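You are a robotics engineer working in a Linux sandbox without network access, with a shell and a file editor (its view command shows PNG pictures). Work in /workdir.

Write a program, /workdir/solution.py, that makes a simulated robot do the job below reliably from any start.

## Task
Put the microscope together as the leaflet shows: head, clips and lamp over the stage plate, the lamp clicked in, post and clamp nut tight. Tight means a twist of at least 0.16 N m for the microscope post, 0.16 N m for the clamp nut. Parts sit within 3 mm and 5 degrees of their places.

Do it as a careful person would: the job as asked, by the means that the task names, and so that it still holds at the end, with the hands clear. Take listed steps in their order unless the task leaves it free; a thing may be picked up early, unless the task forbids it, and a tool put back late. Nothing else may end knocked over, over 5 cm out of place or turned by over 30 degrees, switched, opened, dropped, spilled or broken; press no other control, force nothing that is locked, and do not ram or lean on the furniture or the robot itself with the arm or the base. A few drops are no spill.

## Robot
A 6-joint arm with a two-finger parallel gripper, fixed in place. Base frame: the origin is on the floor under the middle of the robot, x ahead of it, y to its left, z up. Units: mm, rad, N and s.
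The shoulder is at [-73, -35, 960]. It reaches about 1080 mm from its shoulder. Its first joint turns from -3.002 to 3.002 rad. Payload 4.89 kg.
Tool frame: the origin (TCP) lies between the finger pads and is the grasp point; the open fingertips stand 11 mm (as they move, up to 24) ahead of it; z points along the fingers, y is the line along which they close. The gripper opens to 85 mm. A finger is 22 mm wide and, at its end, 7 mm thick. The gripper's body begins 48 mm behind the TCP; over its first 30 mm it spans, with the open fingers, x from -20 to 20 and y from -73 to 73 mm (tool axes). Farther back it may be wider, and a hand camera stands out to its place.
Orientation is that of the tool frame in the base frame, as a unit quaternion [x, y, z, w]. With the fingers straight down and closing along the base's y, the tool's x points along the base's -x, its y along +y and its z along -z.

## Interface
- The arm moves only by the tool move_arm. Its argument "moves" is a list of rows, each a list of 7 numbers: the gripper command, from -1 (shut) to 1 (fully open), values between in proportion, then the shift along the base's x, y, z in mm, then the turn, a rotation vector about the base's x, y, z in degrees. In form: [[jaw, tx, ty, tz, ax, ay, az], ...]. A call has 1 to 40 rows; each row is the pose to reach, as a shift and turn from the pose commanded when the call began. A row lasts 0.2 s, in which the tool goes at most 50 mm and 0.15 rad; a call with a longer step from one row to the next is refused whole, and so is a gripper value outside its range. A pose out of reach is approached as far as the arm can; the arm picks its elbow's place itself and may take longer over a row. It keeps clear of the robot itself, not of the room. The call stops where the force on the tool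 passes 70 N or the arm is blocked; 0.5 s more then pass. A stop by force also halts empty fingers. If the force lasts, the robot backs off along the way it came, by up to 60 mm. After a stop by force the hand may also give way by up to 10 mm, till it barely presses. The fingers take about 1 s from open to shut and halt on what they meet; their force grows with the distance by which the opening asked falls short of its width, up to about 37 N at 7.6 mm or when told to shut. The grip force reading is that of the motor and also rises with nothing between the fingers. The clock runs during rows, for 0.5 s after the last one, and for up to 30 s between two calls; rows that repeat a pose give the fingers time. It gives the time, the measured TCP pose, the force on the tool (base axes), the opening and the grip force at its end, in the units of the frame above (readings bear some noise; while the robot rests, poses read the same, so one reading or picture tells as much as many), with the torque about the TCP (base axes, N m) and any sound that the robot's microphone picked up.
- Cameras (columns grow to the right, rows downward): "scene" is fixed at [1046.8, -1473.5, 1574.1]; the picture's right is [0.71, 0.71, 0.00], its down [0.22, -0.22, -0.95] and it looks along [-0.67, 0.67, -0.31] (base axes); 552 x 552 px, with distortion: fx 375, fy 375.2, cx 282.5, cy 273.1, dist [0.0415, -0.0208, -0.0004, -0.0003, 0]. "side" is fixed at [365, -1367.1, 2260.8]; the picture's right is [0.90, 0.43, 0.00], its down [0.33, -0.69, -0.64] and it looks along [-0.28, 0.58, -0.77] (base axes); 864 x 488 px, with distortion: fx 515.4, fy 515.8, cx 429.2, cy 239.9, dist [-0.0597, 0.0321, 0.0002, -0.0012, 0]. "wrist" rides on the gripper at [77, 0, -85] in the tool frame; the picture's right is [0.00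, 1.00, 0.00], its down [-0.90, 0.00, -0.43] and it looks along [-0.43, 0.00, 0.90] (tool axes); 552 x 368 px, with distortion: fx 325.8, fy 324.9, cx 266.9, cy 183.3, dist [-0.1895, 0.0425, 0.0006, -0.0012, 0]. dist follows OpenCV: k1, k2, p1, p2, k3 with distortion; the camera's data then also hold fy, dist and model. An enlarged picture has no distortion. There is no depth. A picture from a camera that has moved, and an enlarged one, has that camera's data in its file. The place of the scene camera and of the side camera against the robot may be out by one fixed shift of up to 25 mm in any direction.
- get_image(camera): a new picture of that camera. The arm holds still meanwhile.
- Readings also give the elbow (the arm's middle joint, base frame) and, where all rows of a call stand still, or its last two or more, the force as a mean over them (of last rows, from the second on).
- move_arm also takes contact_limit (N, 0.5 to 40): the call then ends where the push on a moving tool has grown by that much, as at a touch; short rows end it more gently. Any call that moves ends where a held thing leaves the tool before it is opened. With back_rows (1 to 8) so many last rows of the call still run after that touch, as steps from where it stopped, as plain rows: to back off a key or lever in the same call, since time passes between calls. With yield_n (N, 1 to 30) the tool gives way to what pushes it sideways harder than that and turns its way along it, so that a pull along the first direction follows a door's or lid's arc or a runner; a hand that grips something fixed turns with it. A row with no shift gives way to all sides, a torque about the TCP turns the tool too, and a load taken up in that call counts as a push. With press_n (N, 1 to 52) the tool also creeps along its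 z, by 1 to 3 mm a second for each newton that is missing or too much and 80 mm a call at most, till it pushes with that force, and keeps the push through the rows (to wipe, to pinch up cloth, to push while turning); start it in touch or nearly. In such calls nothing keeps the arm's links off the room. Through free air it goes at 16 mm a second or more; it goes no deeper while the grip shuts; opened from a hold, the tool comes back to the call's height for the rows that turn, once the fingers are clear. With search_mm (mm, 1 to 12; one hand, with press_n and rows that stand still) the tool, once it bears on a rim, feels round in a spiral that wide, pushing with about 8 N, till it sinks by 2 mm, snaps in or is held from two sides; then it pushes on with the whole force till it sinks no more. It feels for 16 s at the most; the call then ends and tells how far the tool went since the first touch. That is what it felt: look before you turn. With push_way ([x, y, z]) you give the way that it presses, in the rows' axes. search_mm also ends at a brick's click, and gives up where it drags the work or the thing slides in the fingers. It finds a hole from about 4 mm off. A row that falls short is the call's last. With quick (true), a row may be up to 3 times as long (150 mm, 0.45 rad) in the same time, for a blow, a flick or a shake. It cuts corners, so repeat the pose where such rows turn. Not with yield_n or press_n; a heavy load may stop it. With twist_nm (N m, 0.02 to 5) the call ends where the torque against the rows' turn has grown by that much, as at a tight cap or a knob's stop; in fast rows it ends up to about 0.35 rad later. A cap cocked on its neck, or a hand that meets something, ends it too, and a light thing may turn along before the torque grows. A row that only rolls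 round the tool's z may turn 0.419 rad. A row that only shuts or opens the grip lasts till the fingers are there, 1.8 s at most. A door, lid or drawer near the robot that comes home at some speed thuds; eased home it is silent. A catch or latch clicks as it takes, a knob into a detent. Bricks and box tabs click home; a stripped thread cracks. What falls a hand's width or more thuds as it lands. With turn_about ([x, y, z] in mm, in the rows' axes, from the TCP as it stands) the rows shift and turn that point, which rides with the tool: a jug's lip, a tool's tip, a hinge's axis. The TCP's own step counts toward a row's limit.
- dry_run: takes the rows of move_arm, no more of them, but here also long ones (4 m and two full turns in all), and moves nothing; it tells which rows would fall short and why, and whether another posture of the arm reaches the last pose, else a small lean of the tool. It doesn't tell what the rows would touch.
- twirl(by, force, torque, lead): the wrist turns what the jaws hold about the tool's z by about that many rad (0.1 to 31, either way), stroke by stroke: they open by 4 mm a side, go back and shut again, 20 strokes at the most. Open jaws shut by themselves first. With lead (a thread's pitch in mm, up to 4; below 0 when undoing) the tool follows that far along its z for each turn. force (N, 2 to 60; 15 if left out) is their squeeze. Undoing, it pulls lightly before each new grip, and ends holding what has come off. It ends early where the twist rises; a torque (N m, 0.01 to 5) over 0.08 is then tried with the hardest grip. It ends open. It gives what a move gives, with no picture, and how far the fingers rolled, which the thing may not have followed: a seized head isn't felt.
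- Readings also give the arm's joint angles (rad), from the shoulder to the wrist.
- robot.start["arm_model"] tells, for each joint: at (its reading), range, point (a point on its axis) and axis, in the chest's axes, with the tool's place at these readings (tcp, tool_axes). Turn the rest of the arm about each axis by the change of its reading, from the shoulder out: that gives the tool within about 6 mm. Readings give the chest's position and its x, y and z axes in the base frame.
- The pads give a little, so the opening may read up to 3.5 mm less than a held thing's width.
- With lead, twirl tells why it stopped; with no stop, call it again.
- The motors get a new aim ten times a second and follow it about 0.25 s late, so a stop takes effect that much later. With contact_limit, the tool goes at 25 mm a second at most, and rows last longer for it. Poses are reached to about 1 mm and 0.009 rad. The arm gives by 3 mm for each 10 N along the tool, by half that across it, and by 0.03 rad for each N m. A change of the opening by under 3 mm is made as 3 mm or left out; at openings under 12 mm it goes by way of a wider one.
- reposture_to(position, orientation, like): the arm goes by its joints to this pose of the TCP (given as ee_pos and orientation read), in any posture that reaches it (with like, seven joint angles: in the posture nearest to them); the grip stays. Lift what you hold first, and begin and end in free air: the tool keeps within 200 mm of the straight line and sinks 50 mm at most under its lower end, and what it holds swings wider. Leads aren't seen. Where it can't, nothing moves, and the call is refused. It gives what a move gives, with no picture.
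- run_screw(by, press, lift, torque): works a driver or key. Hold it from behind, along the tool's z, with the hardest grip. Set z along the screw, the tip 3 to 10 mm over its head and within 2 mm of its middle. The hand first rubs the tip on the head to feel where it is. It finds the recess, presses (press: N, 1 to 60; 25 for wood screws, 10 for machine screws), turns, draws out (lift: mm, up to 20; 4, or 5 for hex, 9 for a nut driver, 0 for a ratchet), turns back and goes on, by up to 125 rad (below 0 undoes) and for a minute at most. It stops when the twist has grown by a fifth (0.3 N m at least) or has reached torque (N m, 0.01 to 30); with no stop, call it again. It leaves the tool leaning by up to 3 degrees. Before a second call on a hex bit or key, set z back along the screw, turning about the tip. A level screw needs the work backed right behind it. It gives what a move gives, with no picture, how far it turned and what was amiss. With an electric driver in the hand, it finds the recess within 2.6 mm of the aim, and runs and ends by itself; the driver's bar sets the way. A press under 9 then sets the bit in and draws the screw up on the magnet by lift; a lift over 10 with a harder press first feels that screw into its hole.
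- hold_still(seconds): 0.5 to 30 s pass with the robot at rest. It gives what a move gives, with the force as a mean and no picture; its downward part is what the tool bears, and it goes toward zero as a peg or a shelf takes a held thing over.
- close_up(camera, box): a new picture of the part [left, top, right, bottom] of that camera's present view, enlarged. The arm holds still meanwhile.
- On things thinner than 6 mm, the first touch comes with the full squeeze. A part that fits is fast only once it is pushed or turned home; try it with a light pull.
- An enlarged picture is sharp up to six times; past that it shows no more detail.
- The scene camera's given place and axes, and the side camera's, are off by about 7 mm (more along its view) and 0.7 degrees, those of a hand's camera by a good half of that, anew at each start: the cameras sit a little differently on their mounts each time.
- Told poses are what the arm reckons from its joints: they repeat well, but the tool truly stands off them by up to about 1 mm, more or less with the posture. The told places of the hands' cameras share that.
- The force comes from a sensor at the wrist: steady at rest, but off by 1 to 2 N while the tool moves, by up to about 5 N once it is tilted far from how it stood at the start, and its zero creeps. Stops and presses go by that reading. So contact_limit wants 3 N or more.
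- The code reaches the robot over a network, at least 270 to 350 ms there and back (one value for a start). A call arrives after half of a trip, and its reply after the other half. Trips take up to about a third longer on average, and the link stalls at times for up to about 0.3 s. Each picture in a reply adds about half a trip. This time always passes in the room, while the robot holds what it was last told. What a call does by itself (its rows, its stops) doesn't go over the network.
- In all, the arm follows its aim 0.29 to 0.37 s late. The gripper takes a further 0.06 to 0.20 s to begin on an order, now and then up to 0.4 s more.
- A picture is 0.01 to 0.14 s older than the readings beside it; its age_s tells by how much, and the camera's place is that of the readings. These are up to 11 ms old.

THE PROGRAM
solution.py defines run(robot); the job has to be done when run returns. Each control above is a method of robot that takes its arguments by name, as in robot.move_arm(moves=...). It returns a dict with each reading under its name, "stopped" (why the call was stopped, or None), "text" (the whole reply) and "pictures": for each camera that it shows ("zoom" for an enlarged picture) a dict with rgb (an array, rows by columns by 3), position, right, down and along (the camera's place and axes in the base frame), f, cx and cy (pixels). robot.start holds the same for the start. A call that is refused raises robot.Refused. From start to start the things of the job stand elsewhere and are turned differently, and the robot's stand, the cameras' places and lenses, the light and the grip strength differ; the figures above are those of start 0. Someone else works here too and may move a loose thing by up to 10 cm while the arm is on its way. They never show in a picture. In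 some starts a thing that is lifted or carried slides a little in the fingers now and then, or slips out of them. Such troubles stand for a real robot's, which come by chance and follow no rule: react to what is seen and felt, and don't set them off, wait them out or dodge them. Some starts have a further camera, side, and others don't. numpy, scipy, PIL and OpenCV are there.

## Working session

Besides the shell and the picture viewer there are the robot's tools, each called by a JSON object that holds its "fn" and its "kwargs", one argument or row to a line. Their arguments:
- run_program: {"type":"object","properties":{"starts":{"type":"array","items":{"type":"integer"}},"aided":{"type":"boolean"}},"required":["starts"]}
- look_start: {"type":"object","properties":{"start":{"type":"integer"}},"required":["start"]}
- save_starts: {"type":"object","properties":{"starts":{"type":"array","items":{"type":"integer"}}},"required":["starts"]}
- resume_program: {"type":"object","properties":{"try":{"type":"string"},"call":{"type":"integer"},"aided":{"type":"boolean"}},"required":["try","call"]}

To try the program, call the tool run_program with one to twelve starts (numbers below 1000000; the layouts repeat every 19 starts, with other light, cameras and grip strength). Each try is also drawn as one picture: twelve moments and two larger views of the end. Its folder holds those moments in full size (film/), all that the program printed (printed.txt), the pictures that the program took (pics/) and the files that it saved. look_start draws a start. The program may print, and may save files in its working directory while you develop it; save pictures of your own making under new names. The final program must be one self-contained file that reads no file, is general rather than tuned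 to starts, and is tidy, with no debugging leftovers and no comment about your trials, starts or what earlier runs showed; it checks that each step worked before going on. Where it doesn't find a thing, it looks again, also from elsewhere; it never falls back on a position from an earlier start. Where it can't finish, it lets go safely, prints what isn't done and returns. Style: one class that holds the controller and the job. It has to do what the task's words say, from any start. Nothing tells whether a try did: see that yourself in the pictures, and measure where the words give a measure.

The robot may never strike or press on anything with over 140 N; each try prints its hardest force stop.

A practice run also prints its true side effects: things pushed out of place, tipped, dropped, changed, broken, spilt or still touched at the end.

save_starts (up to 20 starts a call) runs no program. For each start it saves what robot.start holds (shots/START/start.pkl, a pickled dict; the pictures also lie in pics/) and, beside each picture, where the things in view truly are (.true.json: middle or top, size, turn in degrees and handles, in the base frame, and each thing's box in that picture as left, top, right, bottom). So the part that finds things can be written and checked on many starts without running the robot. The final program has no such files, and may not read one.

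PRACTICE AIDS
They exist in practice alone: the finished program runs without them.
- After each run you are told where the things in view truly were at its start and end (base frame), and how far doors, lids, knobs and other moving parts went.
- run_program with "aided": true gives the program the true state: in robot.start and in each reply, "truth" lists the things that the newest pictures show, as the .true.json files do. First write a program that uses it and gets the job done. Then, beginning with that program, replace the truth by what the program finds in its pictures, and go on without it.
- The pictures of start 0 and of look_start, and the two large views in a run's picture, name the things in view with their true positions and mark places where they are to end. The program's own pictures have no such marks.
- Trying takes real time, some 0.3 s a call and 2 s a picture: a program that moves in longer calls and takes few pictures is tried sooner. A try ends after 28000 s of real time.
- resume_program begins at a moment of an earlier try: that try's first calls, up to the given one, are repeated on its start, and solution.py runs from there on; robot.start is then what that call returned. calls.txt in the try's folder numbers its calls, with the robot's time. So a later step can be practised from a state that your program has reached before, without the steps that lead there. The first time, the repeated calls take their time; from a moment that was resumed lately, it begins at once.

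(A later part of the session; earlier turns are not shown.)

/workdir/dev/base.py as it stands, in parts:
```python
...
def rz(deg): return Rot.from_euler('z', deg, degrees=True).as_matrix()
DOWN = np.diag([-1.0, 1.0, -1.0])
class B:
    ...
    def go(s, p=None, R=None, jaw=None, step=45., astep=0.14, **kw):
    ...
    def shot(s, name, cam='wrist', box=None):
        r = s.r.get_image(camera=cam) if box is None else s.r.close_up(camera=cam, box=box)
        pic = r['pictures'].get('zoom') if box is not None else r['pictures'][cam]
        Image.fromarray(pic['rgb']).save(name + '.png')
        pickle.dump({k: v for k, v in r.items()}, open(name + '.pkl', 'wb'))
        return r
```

```bash
cd /workdir; ls -R runs/002_start0; cat runs/002_start0/calls.txt; head -c 5000 runs/002_start0/printed.txt | tail -c 3300
```

```text
runs/002_start0:
calls.txt
film
film.png
leaf.pkl
leaf.png
leafz.pkl
leafz.png
over.pkl
over.png
pics
printed.txt
solution.py

runs/002_start0/film:
00_0s.png
01_0s.png
02_0s.png
03_6s.png
04_6s.png
05_6s.png
06_6s.png
07_6s.png
08_6s.png
09_7s.png
10_7s.png
11_7s.png

runs/002_start0/pics:
000_scene.json
000_scene.png
000_side.json
000_side.png
000_wrist.json
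000_wrist.png
002_wrist.json
002_wrist.png
005_wrist.json
005_wrist.png
006_zoom.json
006_zoom.png
1 3.0 s move_arm
2 3.3 s get_image
3 5.5 s move_arm
4 5.8 s get_image
5 6.4 s close_up
ow a turn about the tool's z of: [2.618, -3.316]
chest position: [0.2, 0.2, 960.0]
chest axes: [[1.0, -0.0001, 0.0], [0.0001, 1.0, -0.0001], [0.0, 0.0001, 1.0]]
['stopped', 'text', 'time_s', 'ee_pos', 'orientation', 'contact_force', 'wrist_torque', 'gripper_width', 'grasp_force', 'joint angles', 'elbow', "joints allow a turn about the tool's z of", 'chest position', 'chest axes', 'truth', 'pictures'] []
taken
[{'name': 'round stage plate', 'centre': [187.0, 823.0, 754.0], 'size': [58.0, 58.0, 7.0], 'yaw': -47.0, 'tilt': 0, 'foot_top_z': [751.0, 758.0]}, {'name': 'stage clip', 'centre': [103.0, 776.0, 758.0], 'size': [12.0, 50.0, 23.0], 'yaw': -47.0, 'tilt': 0, 'foot_top_z': [747.0, 770.0]}, {'name': 'stage clip', 'centre': [134.0, 742.0, 758.0], 'size': [12.0, 50.0, 23.0], 'yaw': -47.0, 'tilt': 0, 'foot_top_z': [747.0, 770.0]}, {'name': 'stop ring', 'centre': [89.0, 841.0, 750.0], 'size': [36.0, 36.0, 12.0], 'yaw': -47.0, 'tilt': 0, 'foot_top_z': [744.0, 756.0]}, {'name': 'focus arm', 'centre': [46.0, 917.0, 764.0], 'size': [59.0, 130.0, 40.0], 'yaw': -47.0, 'tilt': 0, 'foot_top_z': [744.0, 784.0]}, {'name': 'microscope head', 'centre': [438.0, 439.0, 797.0], 'size': [88.0, 52.0, 106.0], 'yaw': -87.0, 'tilt': 0, 'foot_top_z': [744.0, 850.0]}, {'name': 'eyepiece', 'centre': [350.0, 553.0, 766.0], 'size': [29.0, 29.0, 44.0], 'yaw': -46.0, 'tilt': 0, 'foot_top_z': [744.0, 788.0]}, {'name': 'eyepiece', 'centre': [395.0, 506.0, 766.0], 'size': [29.0, 29.0, 44.0], 'yaw': -46.0, 'tilt': 0, 'foot_top_z': [744.0, 788.0]}, {'name': 'spot lamp', 'centre': [421.0, 542.0, 752.0], 'size': [32.0, 34.0,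 71.0], 'yaw': -84.0, 'tilt': 90, 'foot_top_z': [729.0, 775.0]}, {'name': 'microscope post', 'centre': [140.0, 888.0, 811.0], 'size': [26.0, 26.0, 134.0], 'yaw': -47.0, 'tilt': 0, 'foot_top_z': [744.0, 877.0]}, {'name': 'clamp nut', 'centre': [47.0, 802.0, 753.0], 'size': [30.0, 30.0, 18.0], 'yaw': -47.0, 'tilt': 0, 'foot_top_z': [744.0, 762.0]}, {'name': 'microscope foot', 'centre': [286.0, 696.0, 759.0], 'size': [121.0, 171.0, 39.0], 'yaw': -45.0, 'tilt': 0, 'foot_top_z': [740.0, 779.0]}, {'name': 'blue parts tray', 'centre': [448.0, 530.0, 748.0], 'size': [280.0, 210.0, 17.0], 'yaw': -46.0, 'tilt': 0, 'foot_top_z': [740.0, 757.0]}, {'name': 'blue parts tray', 'centre': [96.0, 855.0, 748.0], 'size': [280.0, 210.0, 17.0], 'yaw': -47.0, 'tilt': 0, 'foot_top_z': [740.0, 757.0]}]
taken
[{'name': 'round stage plate', 'centre': [187.0, 823.0, 754.0], 'size': [58.0, 58.0, 7.0], 'yaw': -47.0, 'tilt': 0, 'foot_top_z': [751.0, 758.0]}, {'name': 'stop ring', 'centre': [89.0, 841.0, 750.0], 'size': [36.0, 36.0, 12.0], 'yaw': -47.0, 'tilt': 0, 'foot_top_z': [744.0, 756.0]}, {'name': 'focus arm', 'centre': [46.0, 917.0, 764.0], 'size': [59.0, 130.0, 40.0], 'yaw': -47.0, 'tilt': 0, 'foot_top_z': [744.0, 784.0]}, {'name': 'microscope head', 'centre': [438.0, 439.0, 797.0], 'size': [88.0, 52.0, 106.0], 'yaw': -87.0, 'tilt': 0, 'foot_top_z': [744.0, 850.0]}, {'name': 'eyepiece', 'centre': [350.0, 553.0, 766.0], 'size': [29.0, 29.0, 44.0], 'yaw': -46.0, 'tilt': 0, 'foot_top_z': [744.0, 788.0]}, {'name': 'eyepiece', 'centre': [395.0, 506.0, 766.0], 'size': [29.0, 29.0, 44.0], 'yaw': -46.0, 'tilt': 0, 'foot_top_z': [744.0, 788.0]}, {'name': 'microscope post', 'centre': [140.0,
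```

View /workdir/runs/002_start0/film.png

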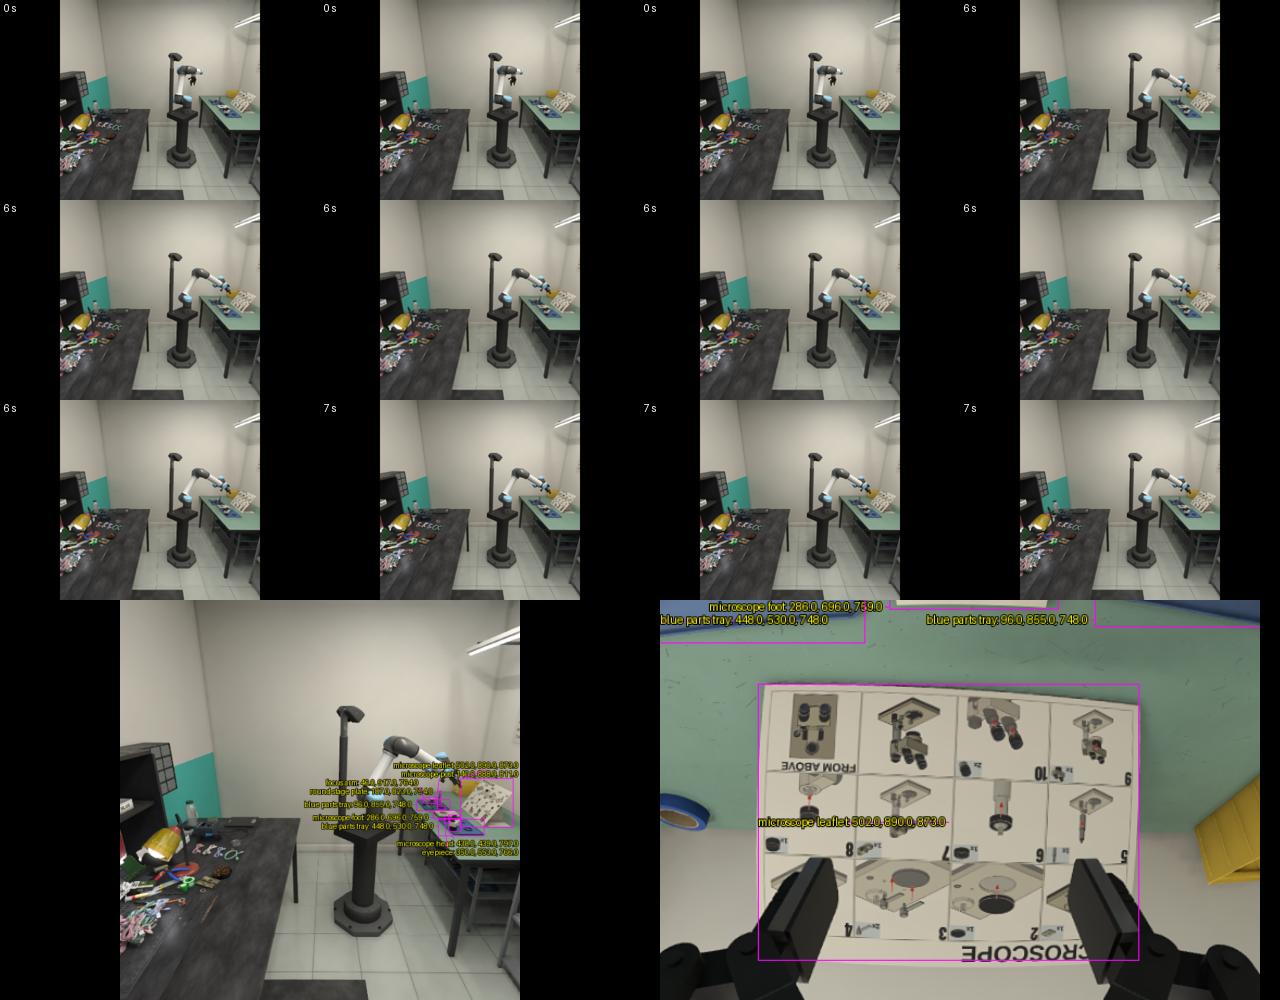

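```bash
cd /workdir; cat > dev/e1.py <<'EOF'
def run(robot):
    b = B(robot)
    r = b.go([230, 620, 1100], rz(45) @ DOWN)
    print(r['text'])
    tilt = Rot.from_rotvec(np.radians(35) * np.array([0.707, -0.707, 0])).as_matrix()
    r = b.go([330, 720, 1000], tilt @ rz(45) @ DOWN)
    xs=[90,185,272,355,442]
    for j,(t,u) in enumerate([(72,165),(155,245)]):
        for i in range(4):
            b.shot(f'p{j}{i}', box=[xs[i]-5,t,xs[i+1]+5,u])
    tilt = Rot.from_rotvec(np.radians(50) * np.array([0.707, -0.707, 0])).as_matrix()
    r = b.go([350, 740, 1060], tilt @ rz(45) @ DOWN)
    b.shot('leaf2')
    for i in range(4):
        b.shot(f'p2{i}', box=[xs[i]-10,90,xs[i+1]+10,210])
EOF
cat dev/base.py dev/e1.py > solution.py
```

```text
(no output)
```

{"fn": "run_program", "kwargs": {
  "starts": [0]
}}

```text
start 0: the program ran to its end; ended at 16 s after 16 calls; force stops 0; side effects: none; picture: runs/003_start0/film.png
truly, at the start (base frame, mm): round stage plate middle [187.0, 823.0, 754.0], turned -47.0 degrees; stage clip middle [134.0, 742.0, 758.0], turned -47.0 degrees; stop ring middle [89.0, 841.0, 750.0], turned -47.0 degrees; focus arm middle [46.0, 917.0, 764.0], turned -47.0 degrees; microscope head middle [438.0, 439.0, 797.0], turned -87.0 degrees; eyepiece middle [350.0, 553.0, 766.0], turned -46.0 degrees; eyepiece middle [395.0, 506.0, 766.0], turned -46.0 degrees; spot lamp middle [421.0, 542.0, 752.0], turned -84.0 degrees; microscope post middle [140.0, 888.0, 811.0], turned -47.0 degrees; clamp nut middle [47.0, 802.0, 753.0], turned -47.0 degrees
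truly, at the end (base frame, mm): round stage plate middle [187.0, 823.0, 754.0], turned -47.0 degrees; stop ring middle [89.0, 841.0, 750.0], turned -47.0 degrees; focus arm middle [46.0, 917.0, 764.0], turned -47.0 degrees; microscope head middle [438.0, 439.0, 797.0], turned -87.0 degrees; eyepiece middle [350.0, 553.0, 766.0], turned -46.0 degrees; eyepiece middle [395.0, 506.0, 766.0], turned -46.0 degrees; microscope post middle [140.0, 888.0, 811.0], turned -47.0 degrees; clamp nut middle [47.0, 802.0, 753.0], turned -47.0 degrees; microscope leaflet middle [502.0, 890.0, 873.0], turned -49.0 degrees; microscope foot middle [286.0, 696.0, 759.0], turned -45.0 degrees; blue parts tray middle [448.0, 530.0, 748.0], turned -46.0 degrees; blue parts tray middle [96.0, 855.0, 748.0], turned -47.0 degrees
time_s: 4.0
ee_pos: [229.0, 619.7, 1099.9]
orientation: [-0.381, 0.925, 0.001, -0.001]
contact_force: [-0.4, 0.6, 0.3]
wrist_torque: [-0.09, -0.07, 0.0]
gripper_width: 85.1
grasp_force: 0.0
joint angles: [1.094, 0.328, 0.0, 1.293, 1.621, 1.569, 0.311]
elbow: [116.9, 124.9, 1362.2]
joints allow a turn about the tool's z of: [2.618, -3.316]
chest position: [0.1, 0.1, 960.0]
chest axes: [[1.0, 0.0, 0.0], [0.0, 1.0, 0.0], [0.0, 0.0, 1.0]]
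```

```bash
cd /workdir; cat > dev/mont.py <<'EOF'
import sys
from PIL import Image, ImageDraw
def mont(files,out,n=3,rot=0,w=None):
    ims=[Image.open(f).convert('RGB').rotate(rot,expand=True) for f in files]
    if w: ims=[i.resize((w,int(i.size[1]*w/i.size[0])),Image.LANCZOS) for i in ims]
    W=max(i.size[0] for i in ims);H=max(i.size[1] for i in ims)
    M=Image.new('RGB',(W*n,H*((len(ims)+n-1)//n)))
    for k,im in enumerate(ims):
        ImageDraw.Draw(im).text((3,3),files[k].split('/')[-1],fill=(255,0,0))
        M.paste(im,((k%n)*W,(k//n)*H))
    M.save(out)
if __name__=='__main__':
    mont(sys.argv[5:],sys.argv[1],int(sys.argv[2]),int(sys.argv[3]),int(sys.argv[4]))
EOF
cd runs/003_start0; python3 ../../dev/mont.py ../../pics/m1.png 2 180 750 p23.png p22.png p21.png p20.png;  python3 ../../dev/mont.py ../../pics/m2.png 2 180 750 p13.png p12.png p11.png p10.png;  python3 ../../dev/mont.py ../../pics/m3.png 2 180 750 p03.png p02.png p01.png p00.png
```

```text
(no output)
```

View /workdir/pics/m1.png

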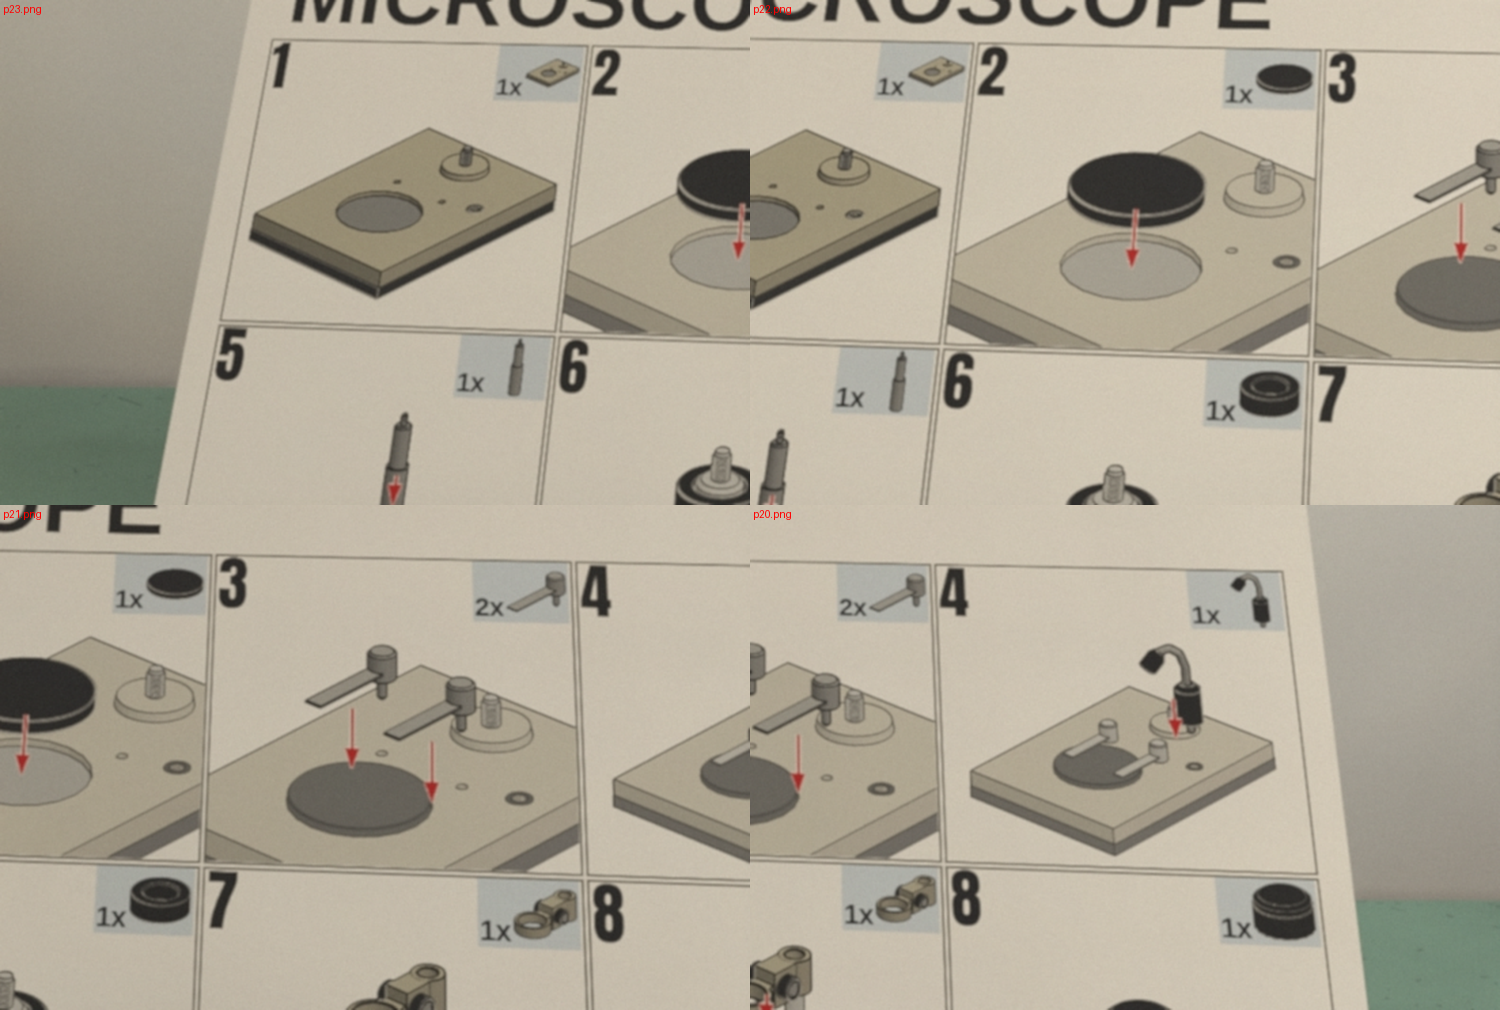

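View /workdir/pics/m2.png

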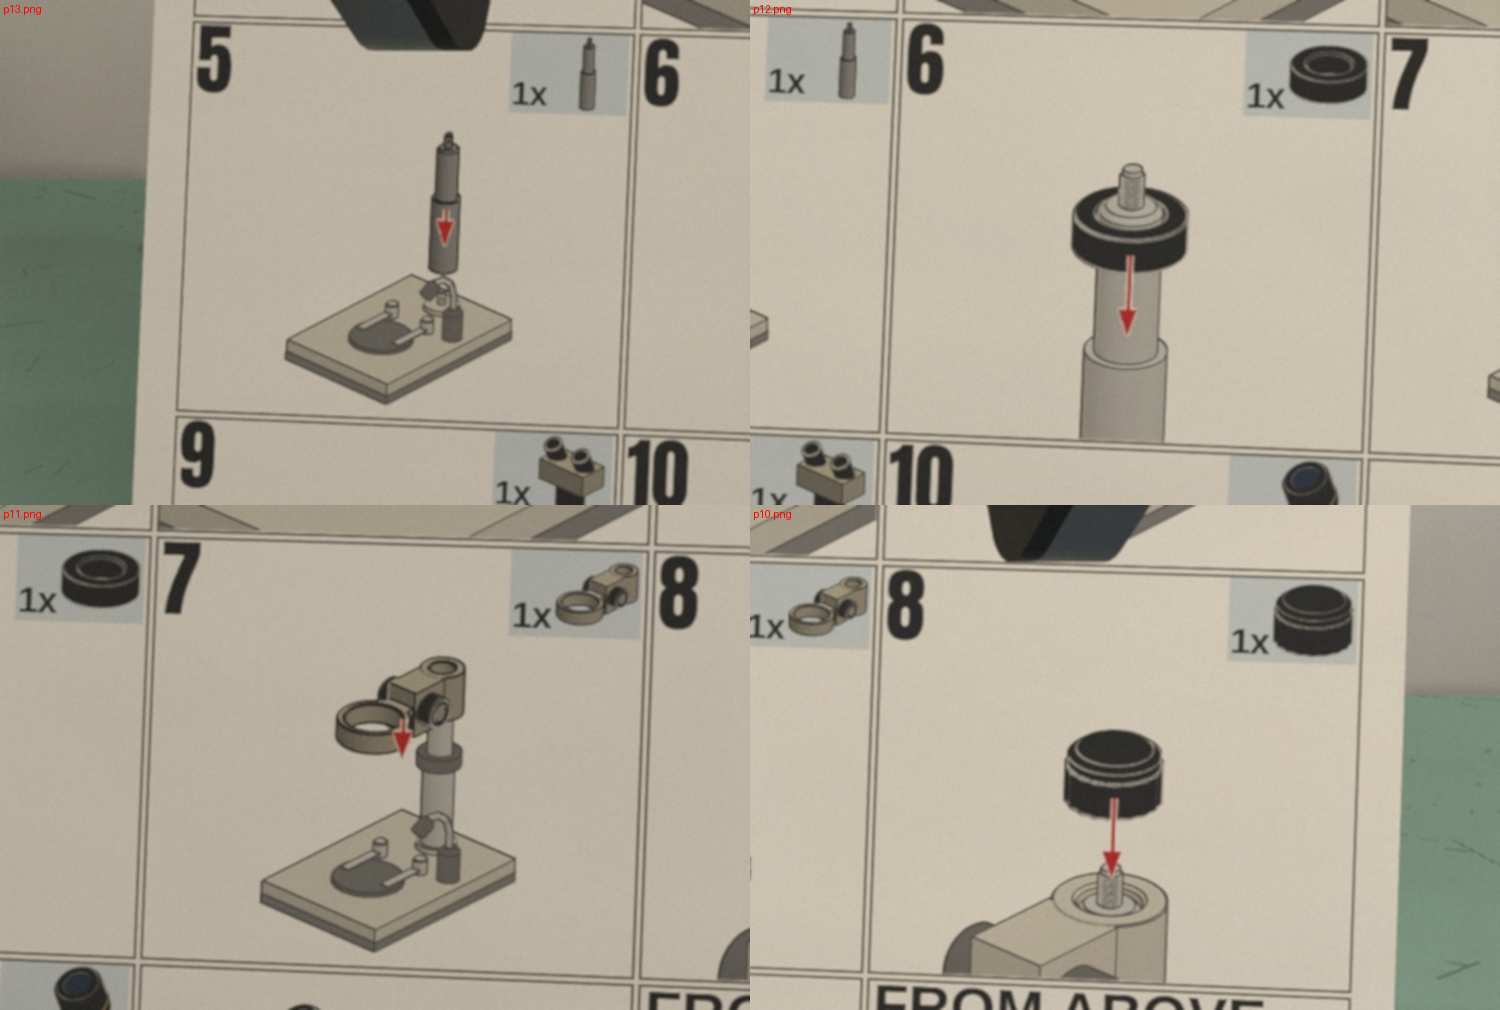

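View /workdir/pics/m3.png

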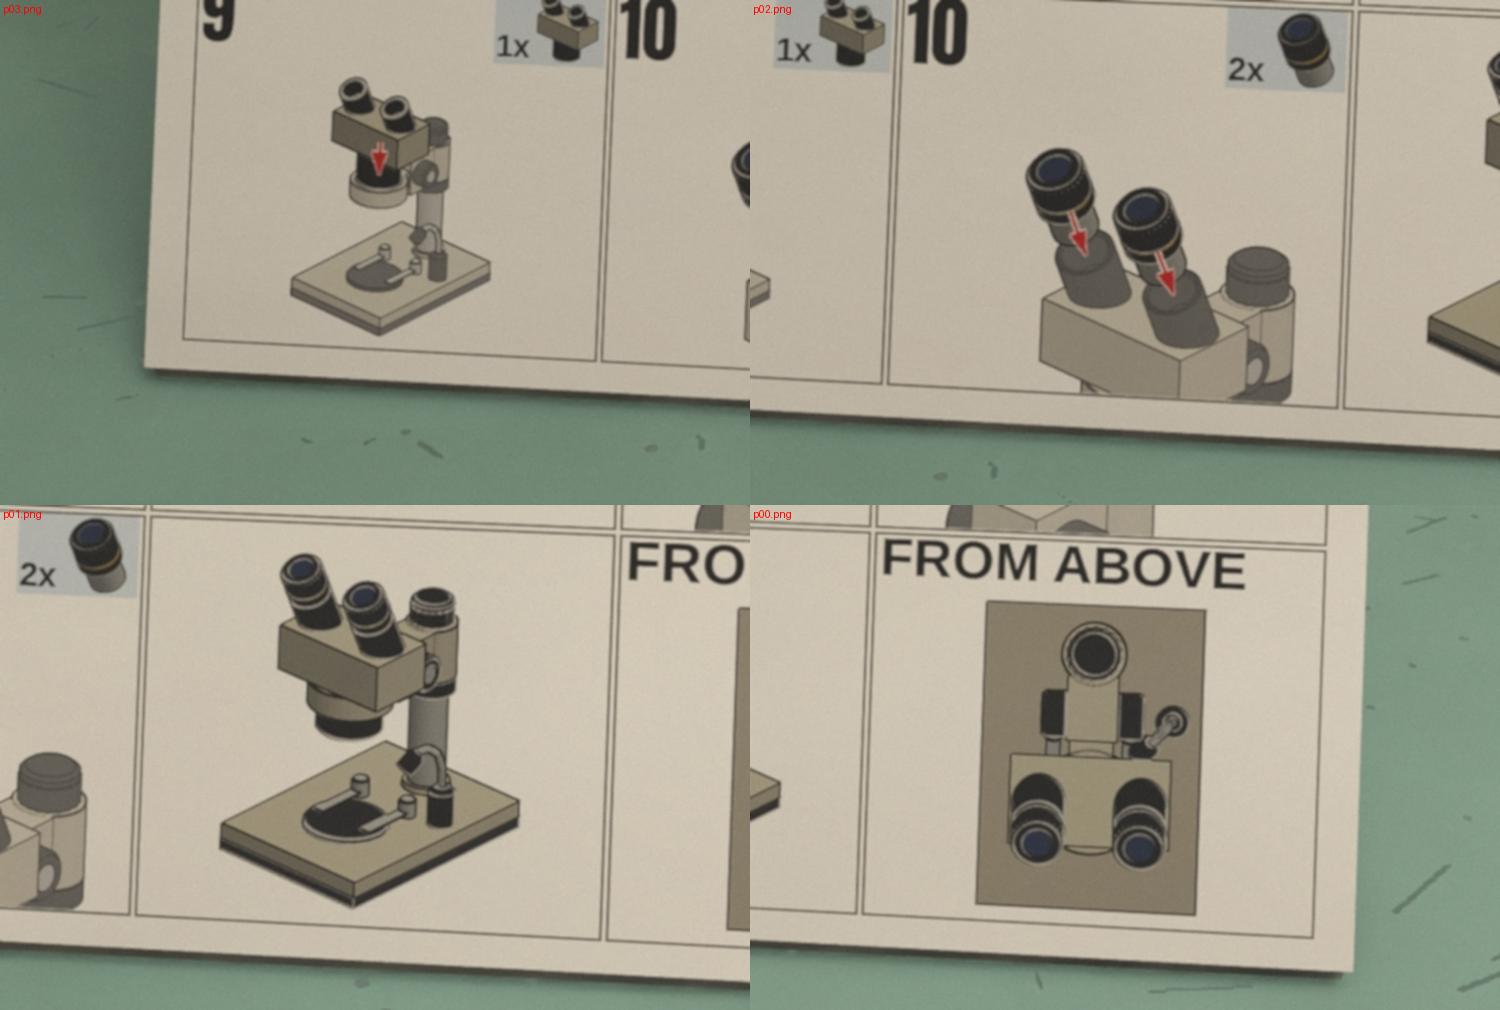

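```bash
cd /workdir; cat >> dev/base.py <<'EOF'
    def view(s, target, dist, az, el, flip=False):
        """camera looks at target from distance; az = heading of view (deg), el = angle off vertical"""
        a = np.radians(az); h = np.array([np.cos(a), np.sin(a), 0]); side = np.array([np.sin(a), -np.cos(a), 0])
        R = Rot.from_rotvec(np.radians(el - 25.5) * side).as_matrix() @ rz(az) @ DOWN
        along = R @ np.array([-0.43, 0, 0.903])
        cam = np.array(target, float) - dist * along
        return s.go(cam - R @ np.array([77, 0, -85.]), R)
    def zoom(s, name, P, rad):
        r = s.r.get_image(camera='wrist') if not hasattr(s, 'camrel') else None
        if r is not None:
            pic = r['pictures']['wrist']; s.camrel = (s.R.T @ (pic['position'] - s.p), s.R.T @ np.array([pic['right'], pic['down'], pic['along']]).T, pic)
        pos = s.p + s.R @ s.camrel[0]; A = s.R @ s.camrel[1]; pic = s.camrel[2]
        c = A.T @ (np.array(P, float) - pos); x, y = c[0] / c[2], c[1] / c[2]; r2 = x * x + y * y
        k = 1 + pic['dist'][0] * r2 + pic['dist'][1] * r2 * r2
        u, v = pic['cx'] + pic['f'] * x * k, pic['cy'] + pic['fy'] * y * k; w = pic['f'] * rad / c[2]
        return s.shot(name, box=[int(max(0, u - w)), int(max(0, v - w)), int(min(552, u + w)), int(min(368, v + w))])
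EOF
cat > dev/e1.py <<'EOF'
def run(robot):
    b = B(robot)
    r = b.go([230, 620, 1100], rz(45) @ DOWN)
    T={'foot':([286,696,760],100),'plate':([187,823,754],45),'clip':([118,759,758],50),'ring':([68,822,752],50),'arm':([46,917,764],75),'head':([438,439,797],70),'eye':([350,553,766],32),'lamp':([421,542,752],50),'post':([140,888,811],75)}
    for nm,c in [('foot',[286,696,760]),('L',[96,855,750]),('R',[420,510,770])]:
        for az,el,d in [(45,0,280),(45,50,280),(135,50,280),(-45,50,280)]:
            b.go([b.p[0],b.p[1],max(b.p[2],1000)])
            r=b.view(c,d,az,el)
            print(nm,az,el,r['stopped'],r['ee_pos'],b.p)
            b.shot(f'{nm}_{az}_{el}')
            for k in {'foot':['foot'],'L':['plate','clip','ring','arm','post'],'R':['head','eye','lamp']}[nm]:
                b.zoom(f'z{k}_{az}_{el}',*T[k])
EOF
cat dev/base.py dev/e1.py > solution.py
```

```text
(no output)
```

{"fn": "run_program", "kwargs": {
  "starts": [0]
}}

```text
start 0: the program ran to its end; ended at 89 s after 74 calls; force stops 0; side effects: ms head is still touched; picture: runs/004_start0/film.png
truly, at the start (base frame, mm): round stage plate middle [187.0, 823.0, 754.0], turned -47.0 degrees; stage clip middle [134.0, 742.0, 758.0], turned -47.0 degrees; stop ring middle [89.0, 841.0, 750.0], turned -47.0 degrees; focus arm middle [46.0, 917.0, 764.0], turned -47.0 degrees; microscope head middle [438.0, 439.0, 797.0], turned -87.0 degrees; eyepiece middle [350.0, 553.0, 766.0], turned -46.0 degrees; eyepiece middle [395.0, 506.0, 766.0], turned -46.0 degrees; spot lamp middle [421.0, 542.0, 752.0], turned -84.0 degrees; microscope post middle [140.0, 888.0, 811.0], turned -47.0 degrees; clamp nut middle [47.0, 802.0, 753.0], turned -47.0 degrees
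truly, at the end (base frame, mm): round stage plate middle [187.0, 823.0, 754.0], turned -47.0 degrees; stop ring middle [89.0, 841.0, 750.0], turned -47.0 degrees; focus arm middle [46.0, 917.0, 764.0], turned -47.0 degrees; microscope head middle [366.0, 522.0, 797.0], turned -173.0 degrees; eyepiece middle [340.0, 562.0, 766.0], turned -40.0 degrees; eyepiece middle [378.0, 554.0, 758.0], turned -123.0 degrees; spot lamp middle [432.0, 548.0, 752.0], turned -123.0 degrees; microscope post middle [140.0, 888.0, 811.0], turned -47.0 degrees; clamp nut middle [47.0, 802.0, 753.0], turned -47.0 degrees; blue parts tray middle [447.0, 530.0, 748.0], turned -46.0 degrees; microscope foot middle [286.0, 696.0, 759.0], turned -45.0 degrees; microscope leaflet middle [502.0, 890.0, 873.0], turned -49.0 degrees; blue parts tray middle [566.0, 679.0, 435.0], turned -45.0 degrees
foot 45 0 None [309.4, 719.3, 930.1] [309.3944731  719.3944731  930.17409573]
foot 45 50 None [208.8, 619.0, 895.2] [208.85858663 618.85858663 894.73021297]
foot 135 50 None [362.9, 618.4, 894.3] [363.14141337 618.85858663 894.73021297]
foot -45 50 None [208.2, 772.4, 895.0] [208.85858663 773.14141337 894.73021297]
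L 45 0 None [156.0, 834.7, 952.3] [119.3944731  878.3944731  920.17409573]
L 45 50 None [54.9, 731.9, 846.8] [ 18.85858663 777.85858663 884.73021297]
L 135 50 None [209.5, 732.2, 847.0] [173.14141337 777.85858663 884.73021297]
L -45 50 None [84.0, 857.5, 867.6] [ 18.85858663 932.14141337 884.73021297]
R 45 0 None [508.7, 456.4, 827.0] [443.3944731  533.3944731  940.17409573]
R 45 50 None [407.6, 356.5, 791.1] [342.85858663 432.85858663 904.73021297]
R 135 50 None [562.8, 356.6, 791.2] [497.14141337 432.85858663 904.73021297]
R -45 50 None [408.9, 510.8, 811.7] [342.85858663 587.14141337 904.73021297]
```

```bash
cd /workdir/runs/004_start0; sed -n 15,24p calls.txt; python3 ../../dev/mont.py ../../pics/m1.png 2 180 750 zfoot_45_0.png zfoot_45_50.png zfoot_135_50.png zfoot_-45_50.png;  python3 ../../dev/mont.py ../../pics/m2.png 2 180 828 L_45_0.png L_45_50.png R_45_0.png R_135_50.png
```

```text
15 20.3 s move_arm
16 25.8 s move_arm
17 26.1 s get_image
18 26.6 s close_up
19 28.4 s move_arm
20 31.0 s move_arm
21 31.3 s get_image
22 31.8 s close_up
23 32.4 s close_up
24 32.9 s close_up
```

View /workdir/pics/m1.png

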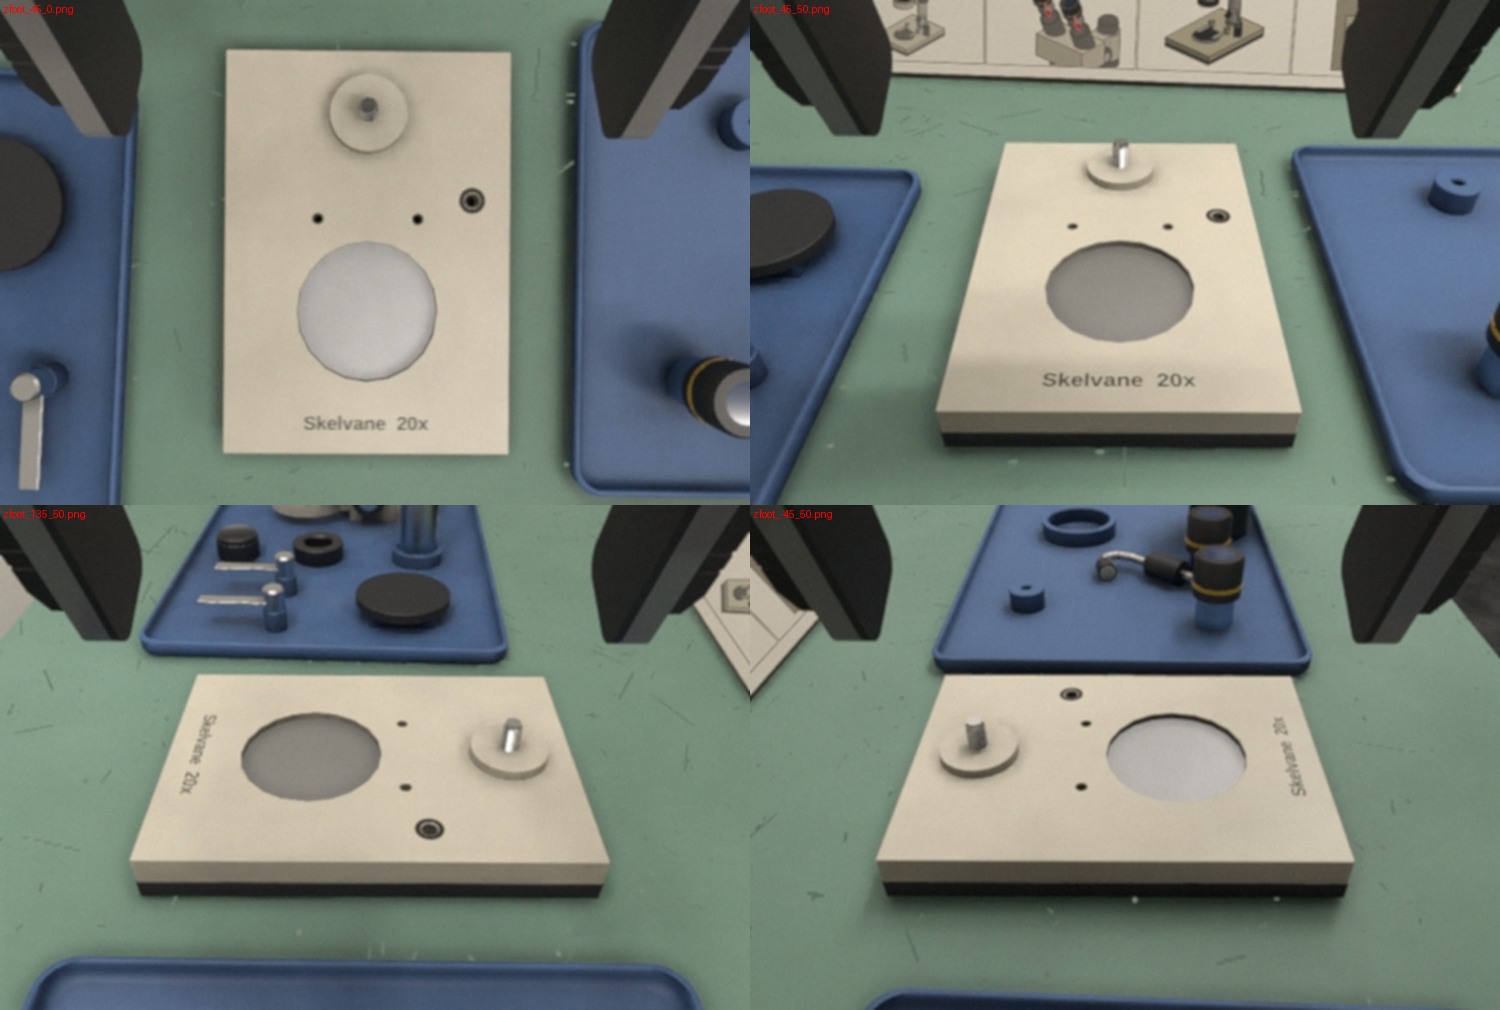

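View /workdir/pics/m2.png

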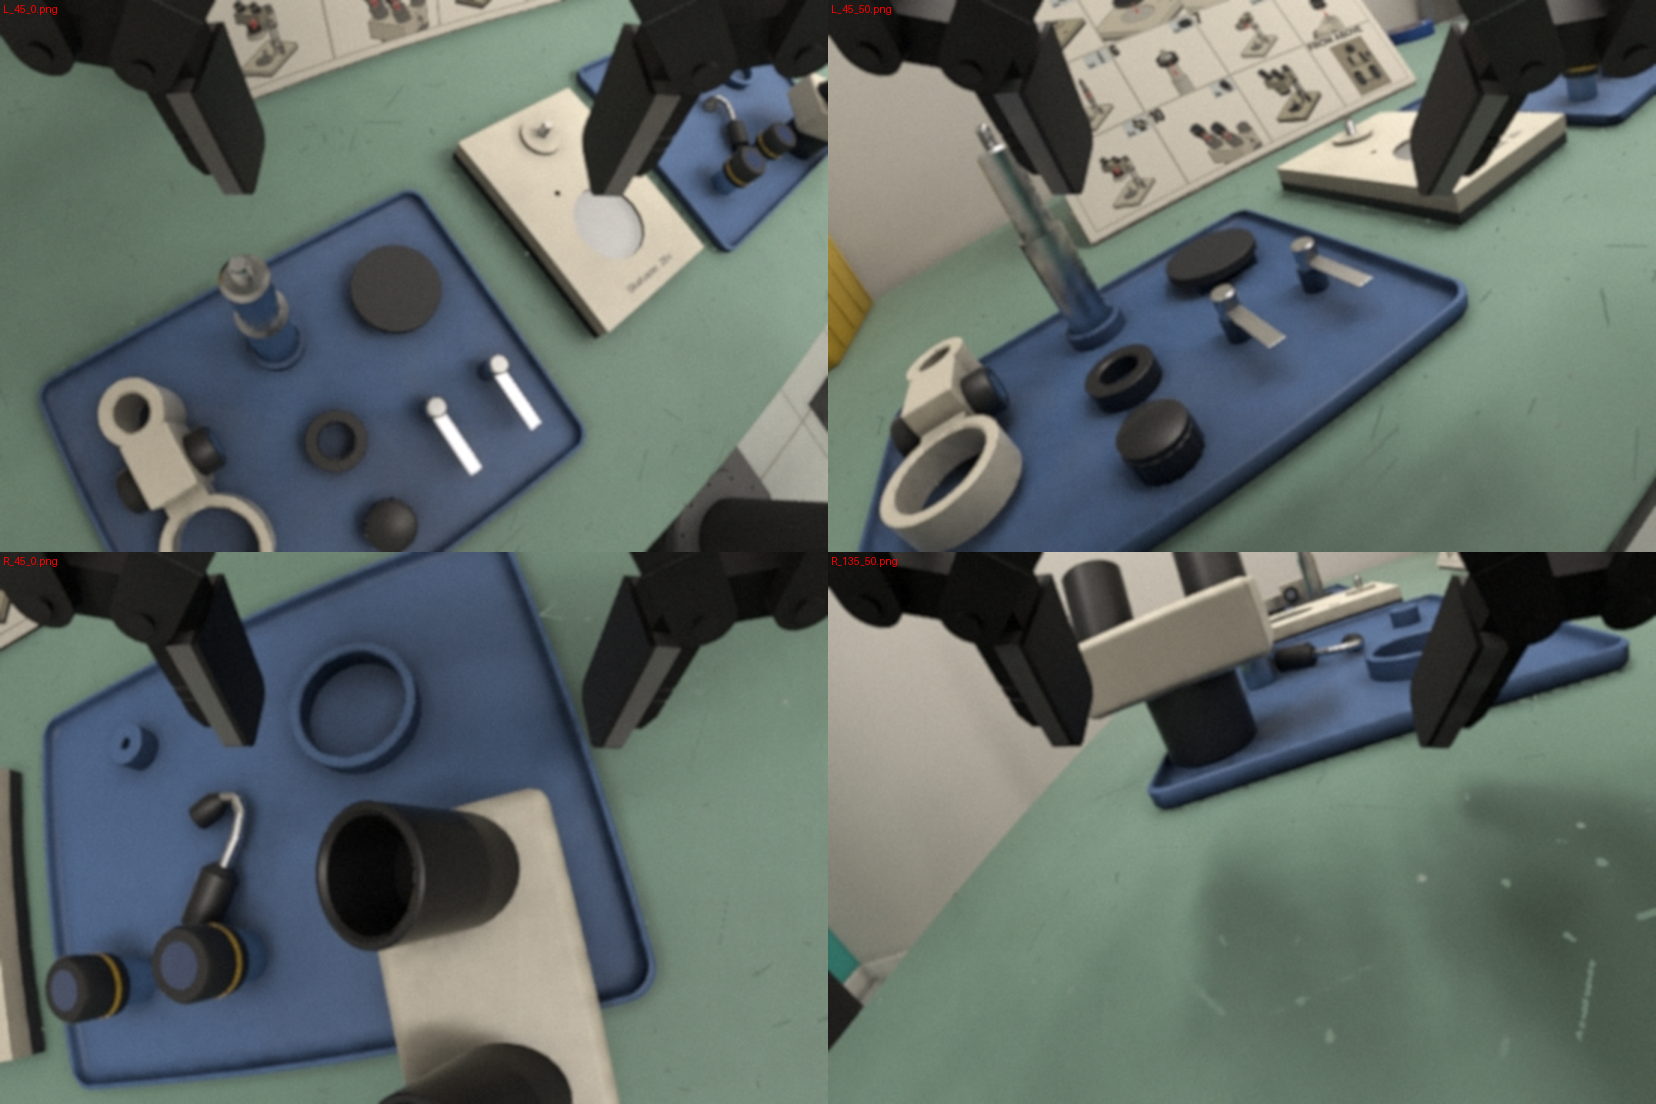

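{"fn": "save_starts", "kwargs": {
  "starts": [19,20,30,38,1001,5003,777777]
}}

```text
shots/19: start.pkl, pics/000_scene.true.json, pics/000_wrist.true.json, pics/000_side.true.json
shots/20: start.pkl, pics/000_scene.true.json, pics/000_wrist.true.json, pics/000_side.true.json
shots/30: start.pkl, pics/000_scene.true.json, pics/000_wrist.true.json, pics/000_side.true.json
shots/38: start.pkl, pics/000_scene.true.json, pics/000_wrist.true.json, pics/000_side.true.json
shots/1001: start.pkl, pics/000_scene.true.json, pics/000_wrist.true.json, pics/000_side.true.json
shots/5003: start.pkl, pics/000_scene.true.json, pics/000_wrist.true.json, pics/000_side.true.json
shots/777777: start.pkl, pics/000_scene.true.json, pics/000_wrist.true.json, pics/000_side.true.json
```

```bash
cd /workdir; python3 -c "
import pickle,json,numpy as np
from scipy.spatial.transform import Rotation as Rot
for i in [0,19,38,1,20,11,30,1001,5003,777777]:
    s=pickle.load(open(f'shots/{i}/start.pkl','rb'))
    w=s['pictures']['wrist']; R=Rot.from_quat(s['orientation']).as_matrix()
    print('START',i,i%19,s['ee_pos'],list(s['pictures']), (R.T@(w['position']-s['ee_pos'])).round(1),(R.T@w['along']).round(3),w['f'],w['fy'],w['cx'],w['cy'],w['dist'],w['rgb'].shape)
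    t=json.load(open(f'shots/{i}/pics/000_scene.true.json'))
    print('    ',[(o['name'][-5:],*map(int,o['centre'][:2]),int(o['yaw']),o['tilt']) for o in t['things'] if o['name'][-4:] in ('lamp','clip','head',' arm','foot')])
r=pickle.load(open('runs/004_start0/L_45_0.pkl','rb')); print(r['pictures'].keys(), {k:v for k,v in r.items() if k!='pictures'})
"; cat runs/004_start0/pics/003_wrist.json
```

```text
START 0 0 [-224.9, 552.2, 1063.6] ['scene', 'wrist', 'side'] [ 77.8   0.2 -85.5] [-0.43  -0.001  0.903] 325.8 324.9 266.9 183.3 [-0.1895  0.0425  0.0006 -0.0012  0.    ] (368, 552, 3)
     [(' clip', 134, 742, -47, 0), ('s arm', 46, 917, -47, 0), (' head', 438, 439, -87, 0), (' lamp', 421, 542, -84, 90)]
START 19 0 [59.5, 441.1, 999.2] ['scene', 'wrist', 'side'] [ 77.7   0.  -85. ] [-0.43   0.     0.903] 325.8 324.9 266.9 183.3 [-0.1895  0.0425  0.0006 -0.0012  0.    ] (368, 552, 3)
     [(' clip', 103, 776, -47, 0), (' clip', 134, 742, -47, 0), ('s arm', 46, 917, -47, 0), (' head', 438, 439, -87, 0), (' lamp', 421, 542, -84, 90), (' foot', 286, 696, -45, 0)]
START 38 0 [-23.6, 538.6, 1059.5] ['scene', 'wrist', 'side'] [ 76.7   0.8 -85.4] [-0.431 -0.002  0.902] 325.8 324.9 266.9 183.3 [-0.1895  0.0425  0.0006 -0.0012  0.    ] (368, 552, 3)
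     [(' clip', 103, 776, -47, 0), (' clip', 134, 742, -47, 0), ('s arm', 46, 917, -47, 0), (' head', 438, 439, -87, 0), (' lamp', 421, 542, -84, 90)]
START 1 1 [-103.7, 551.0, 1056.4] ['scene', 'wrist', 'side'] [ 77.1   0.5 -85.4] [-0.431  0.     0.902] 325.8 324.9 266.9 183.3 [-0.1895  0.0425  0.0006 -0.0012  0.    ] (368, 552, 3)
     [(' clip', 53, 727, -11, 18), (' clip', 106, 713, -49, 0), ('s arm', 25, 890, -49, 0), (' head', 479, 458, -53, 0), (' lamp', 446, 542, -92, 90)]
START 20 1 [176.2, 495.5, 1061.0] ['scene', 'wrist', 'side'] [ 77.2  -0.4 -85.1] [-0.43   0.001  0.903] 325.8 324.9 266.9 183.3 [-0.1895  0.0425  0.0006 -0.0012  0.    ] (368, 552, 3)
     [(' clip', 53, 727, -11, 18), (' clip', 106, 713, -49, 0), ('s arm', 25, 890, -49, 0), (' head', 479, 458, -53, 0), (' lamp', 446, 542, -92, 90), (' foot', 251, 661, -45, 0)]
START 11 11 [60.9, 473.2, 1015.0] ['scene', 'wrist', 'side'] [ 77.8   0.5 -85.4] [-0.431  0.     0.902] 325.8 324.9 266.9 183.3 [-0.1895  0.0425  0.0006 -0.0012  0.    ] (368, 552, 3)
     [(' clip', 69, 769, -39, 168), (' clip', 109, 706, -45, 0), ('s arm', 14, 877, -45, 0), (' head', 473, 476, -48, 0), (' lamp', 363, 525, -147, 90), (' foot', 251, 661, -45, 0)]
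START 30 11 [65.3, 458.9, 986.8] ['scene', 'wrist', 'side'] [ 76.9  -1.1 -85.3] [-0.431 -0.     0.902] 325.8 324.9 266.9 183.3 [-0.1895  0.0425  0.0006 -0.0012  0.    ] (368, 552, 3)
     [(' clip', 69, 769, -39, 168), (' clip', 109, 706, -45, 0), ('s arm', 14, 877, -45, 0), (' head', 473, 476, -48, 0), (' lamp', 363, 525, -147, 90), (' foot', 251, 661, -45, 0)]
START 1001 13 [-49.0, 486.5, 986.6] ['scene', 'wrist', 'side'] [ 77.7   0.1 -85.2] [-0.431  0.002  0.902] 325.8 324.9 266.9 183.3 [-0.1895  0.0425  0.0006 -0.0012  0.    ] (368, 552, 3)
     [(' clip', 160, 612, -43, 0), ('s arm', 58, 779, -43, 0), (' head', 465, 290, 13, 0), (' lamp', 440, 445, -149, 90), (' foot', 286, 555, -45, 0)]
START 5003 6 [205.5, 444.5, 1010.6] ['scene', 'wrist', 'side'] [ 75.8  -0.2 -85.2] [-0.429 -0.001  0.903] 325.8 324.9 266.9 183.3 [-0.1895  0.0425  0.0006 -0.0012  0.    ] (368, 552, 3)
     [(' clip', 462, 495, -104, 0), (' clip', 451, 450, -104, 0), ('s arm', 550, 619, -104, 0), (' head', 570, 65, 105, 0), (' lamp', 484, -6, -165, 90)]
START 777777 12 [426.9, 298.9, 1024.0] ['scene', 'wrist', 'side'] [ 77.5  -0.6 -84.7] [-0.432 -0.     0.902] 325.8 324.9 266.9 183.3 [-0.1895  0.0425  0.0006 -0.0012  0.    ] (368, 552, 3)
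     [(' clip', 76, 668, -45, 0), (' clip', 109, 635, -45, 0), ('s arm', 14, 806, -45, 0), (' head', 434, 334, -95, 0), (' lamp', 515, 416, 54, 90), (' foot', 251, 590, -45, 0)]
dict_keys(['wrist']) {'stopped': None, 'text': 'taken', 'taken': ''}cat: runs/004_start0/pics/003_wrist.json: No such file or directory
```

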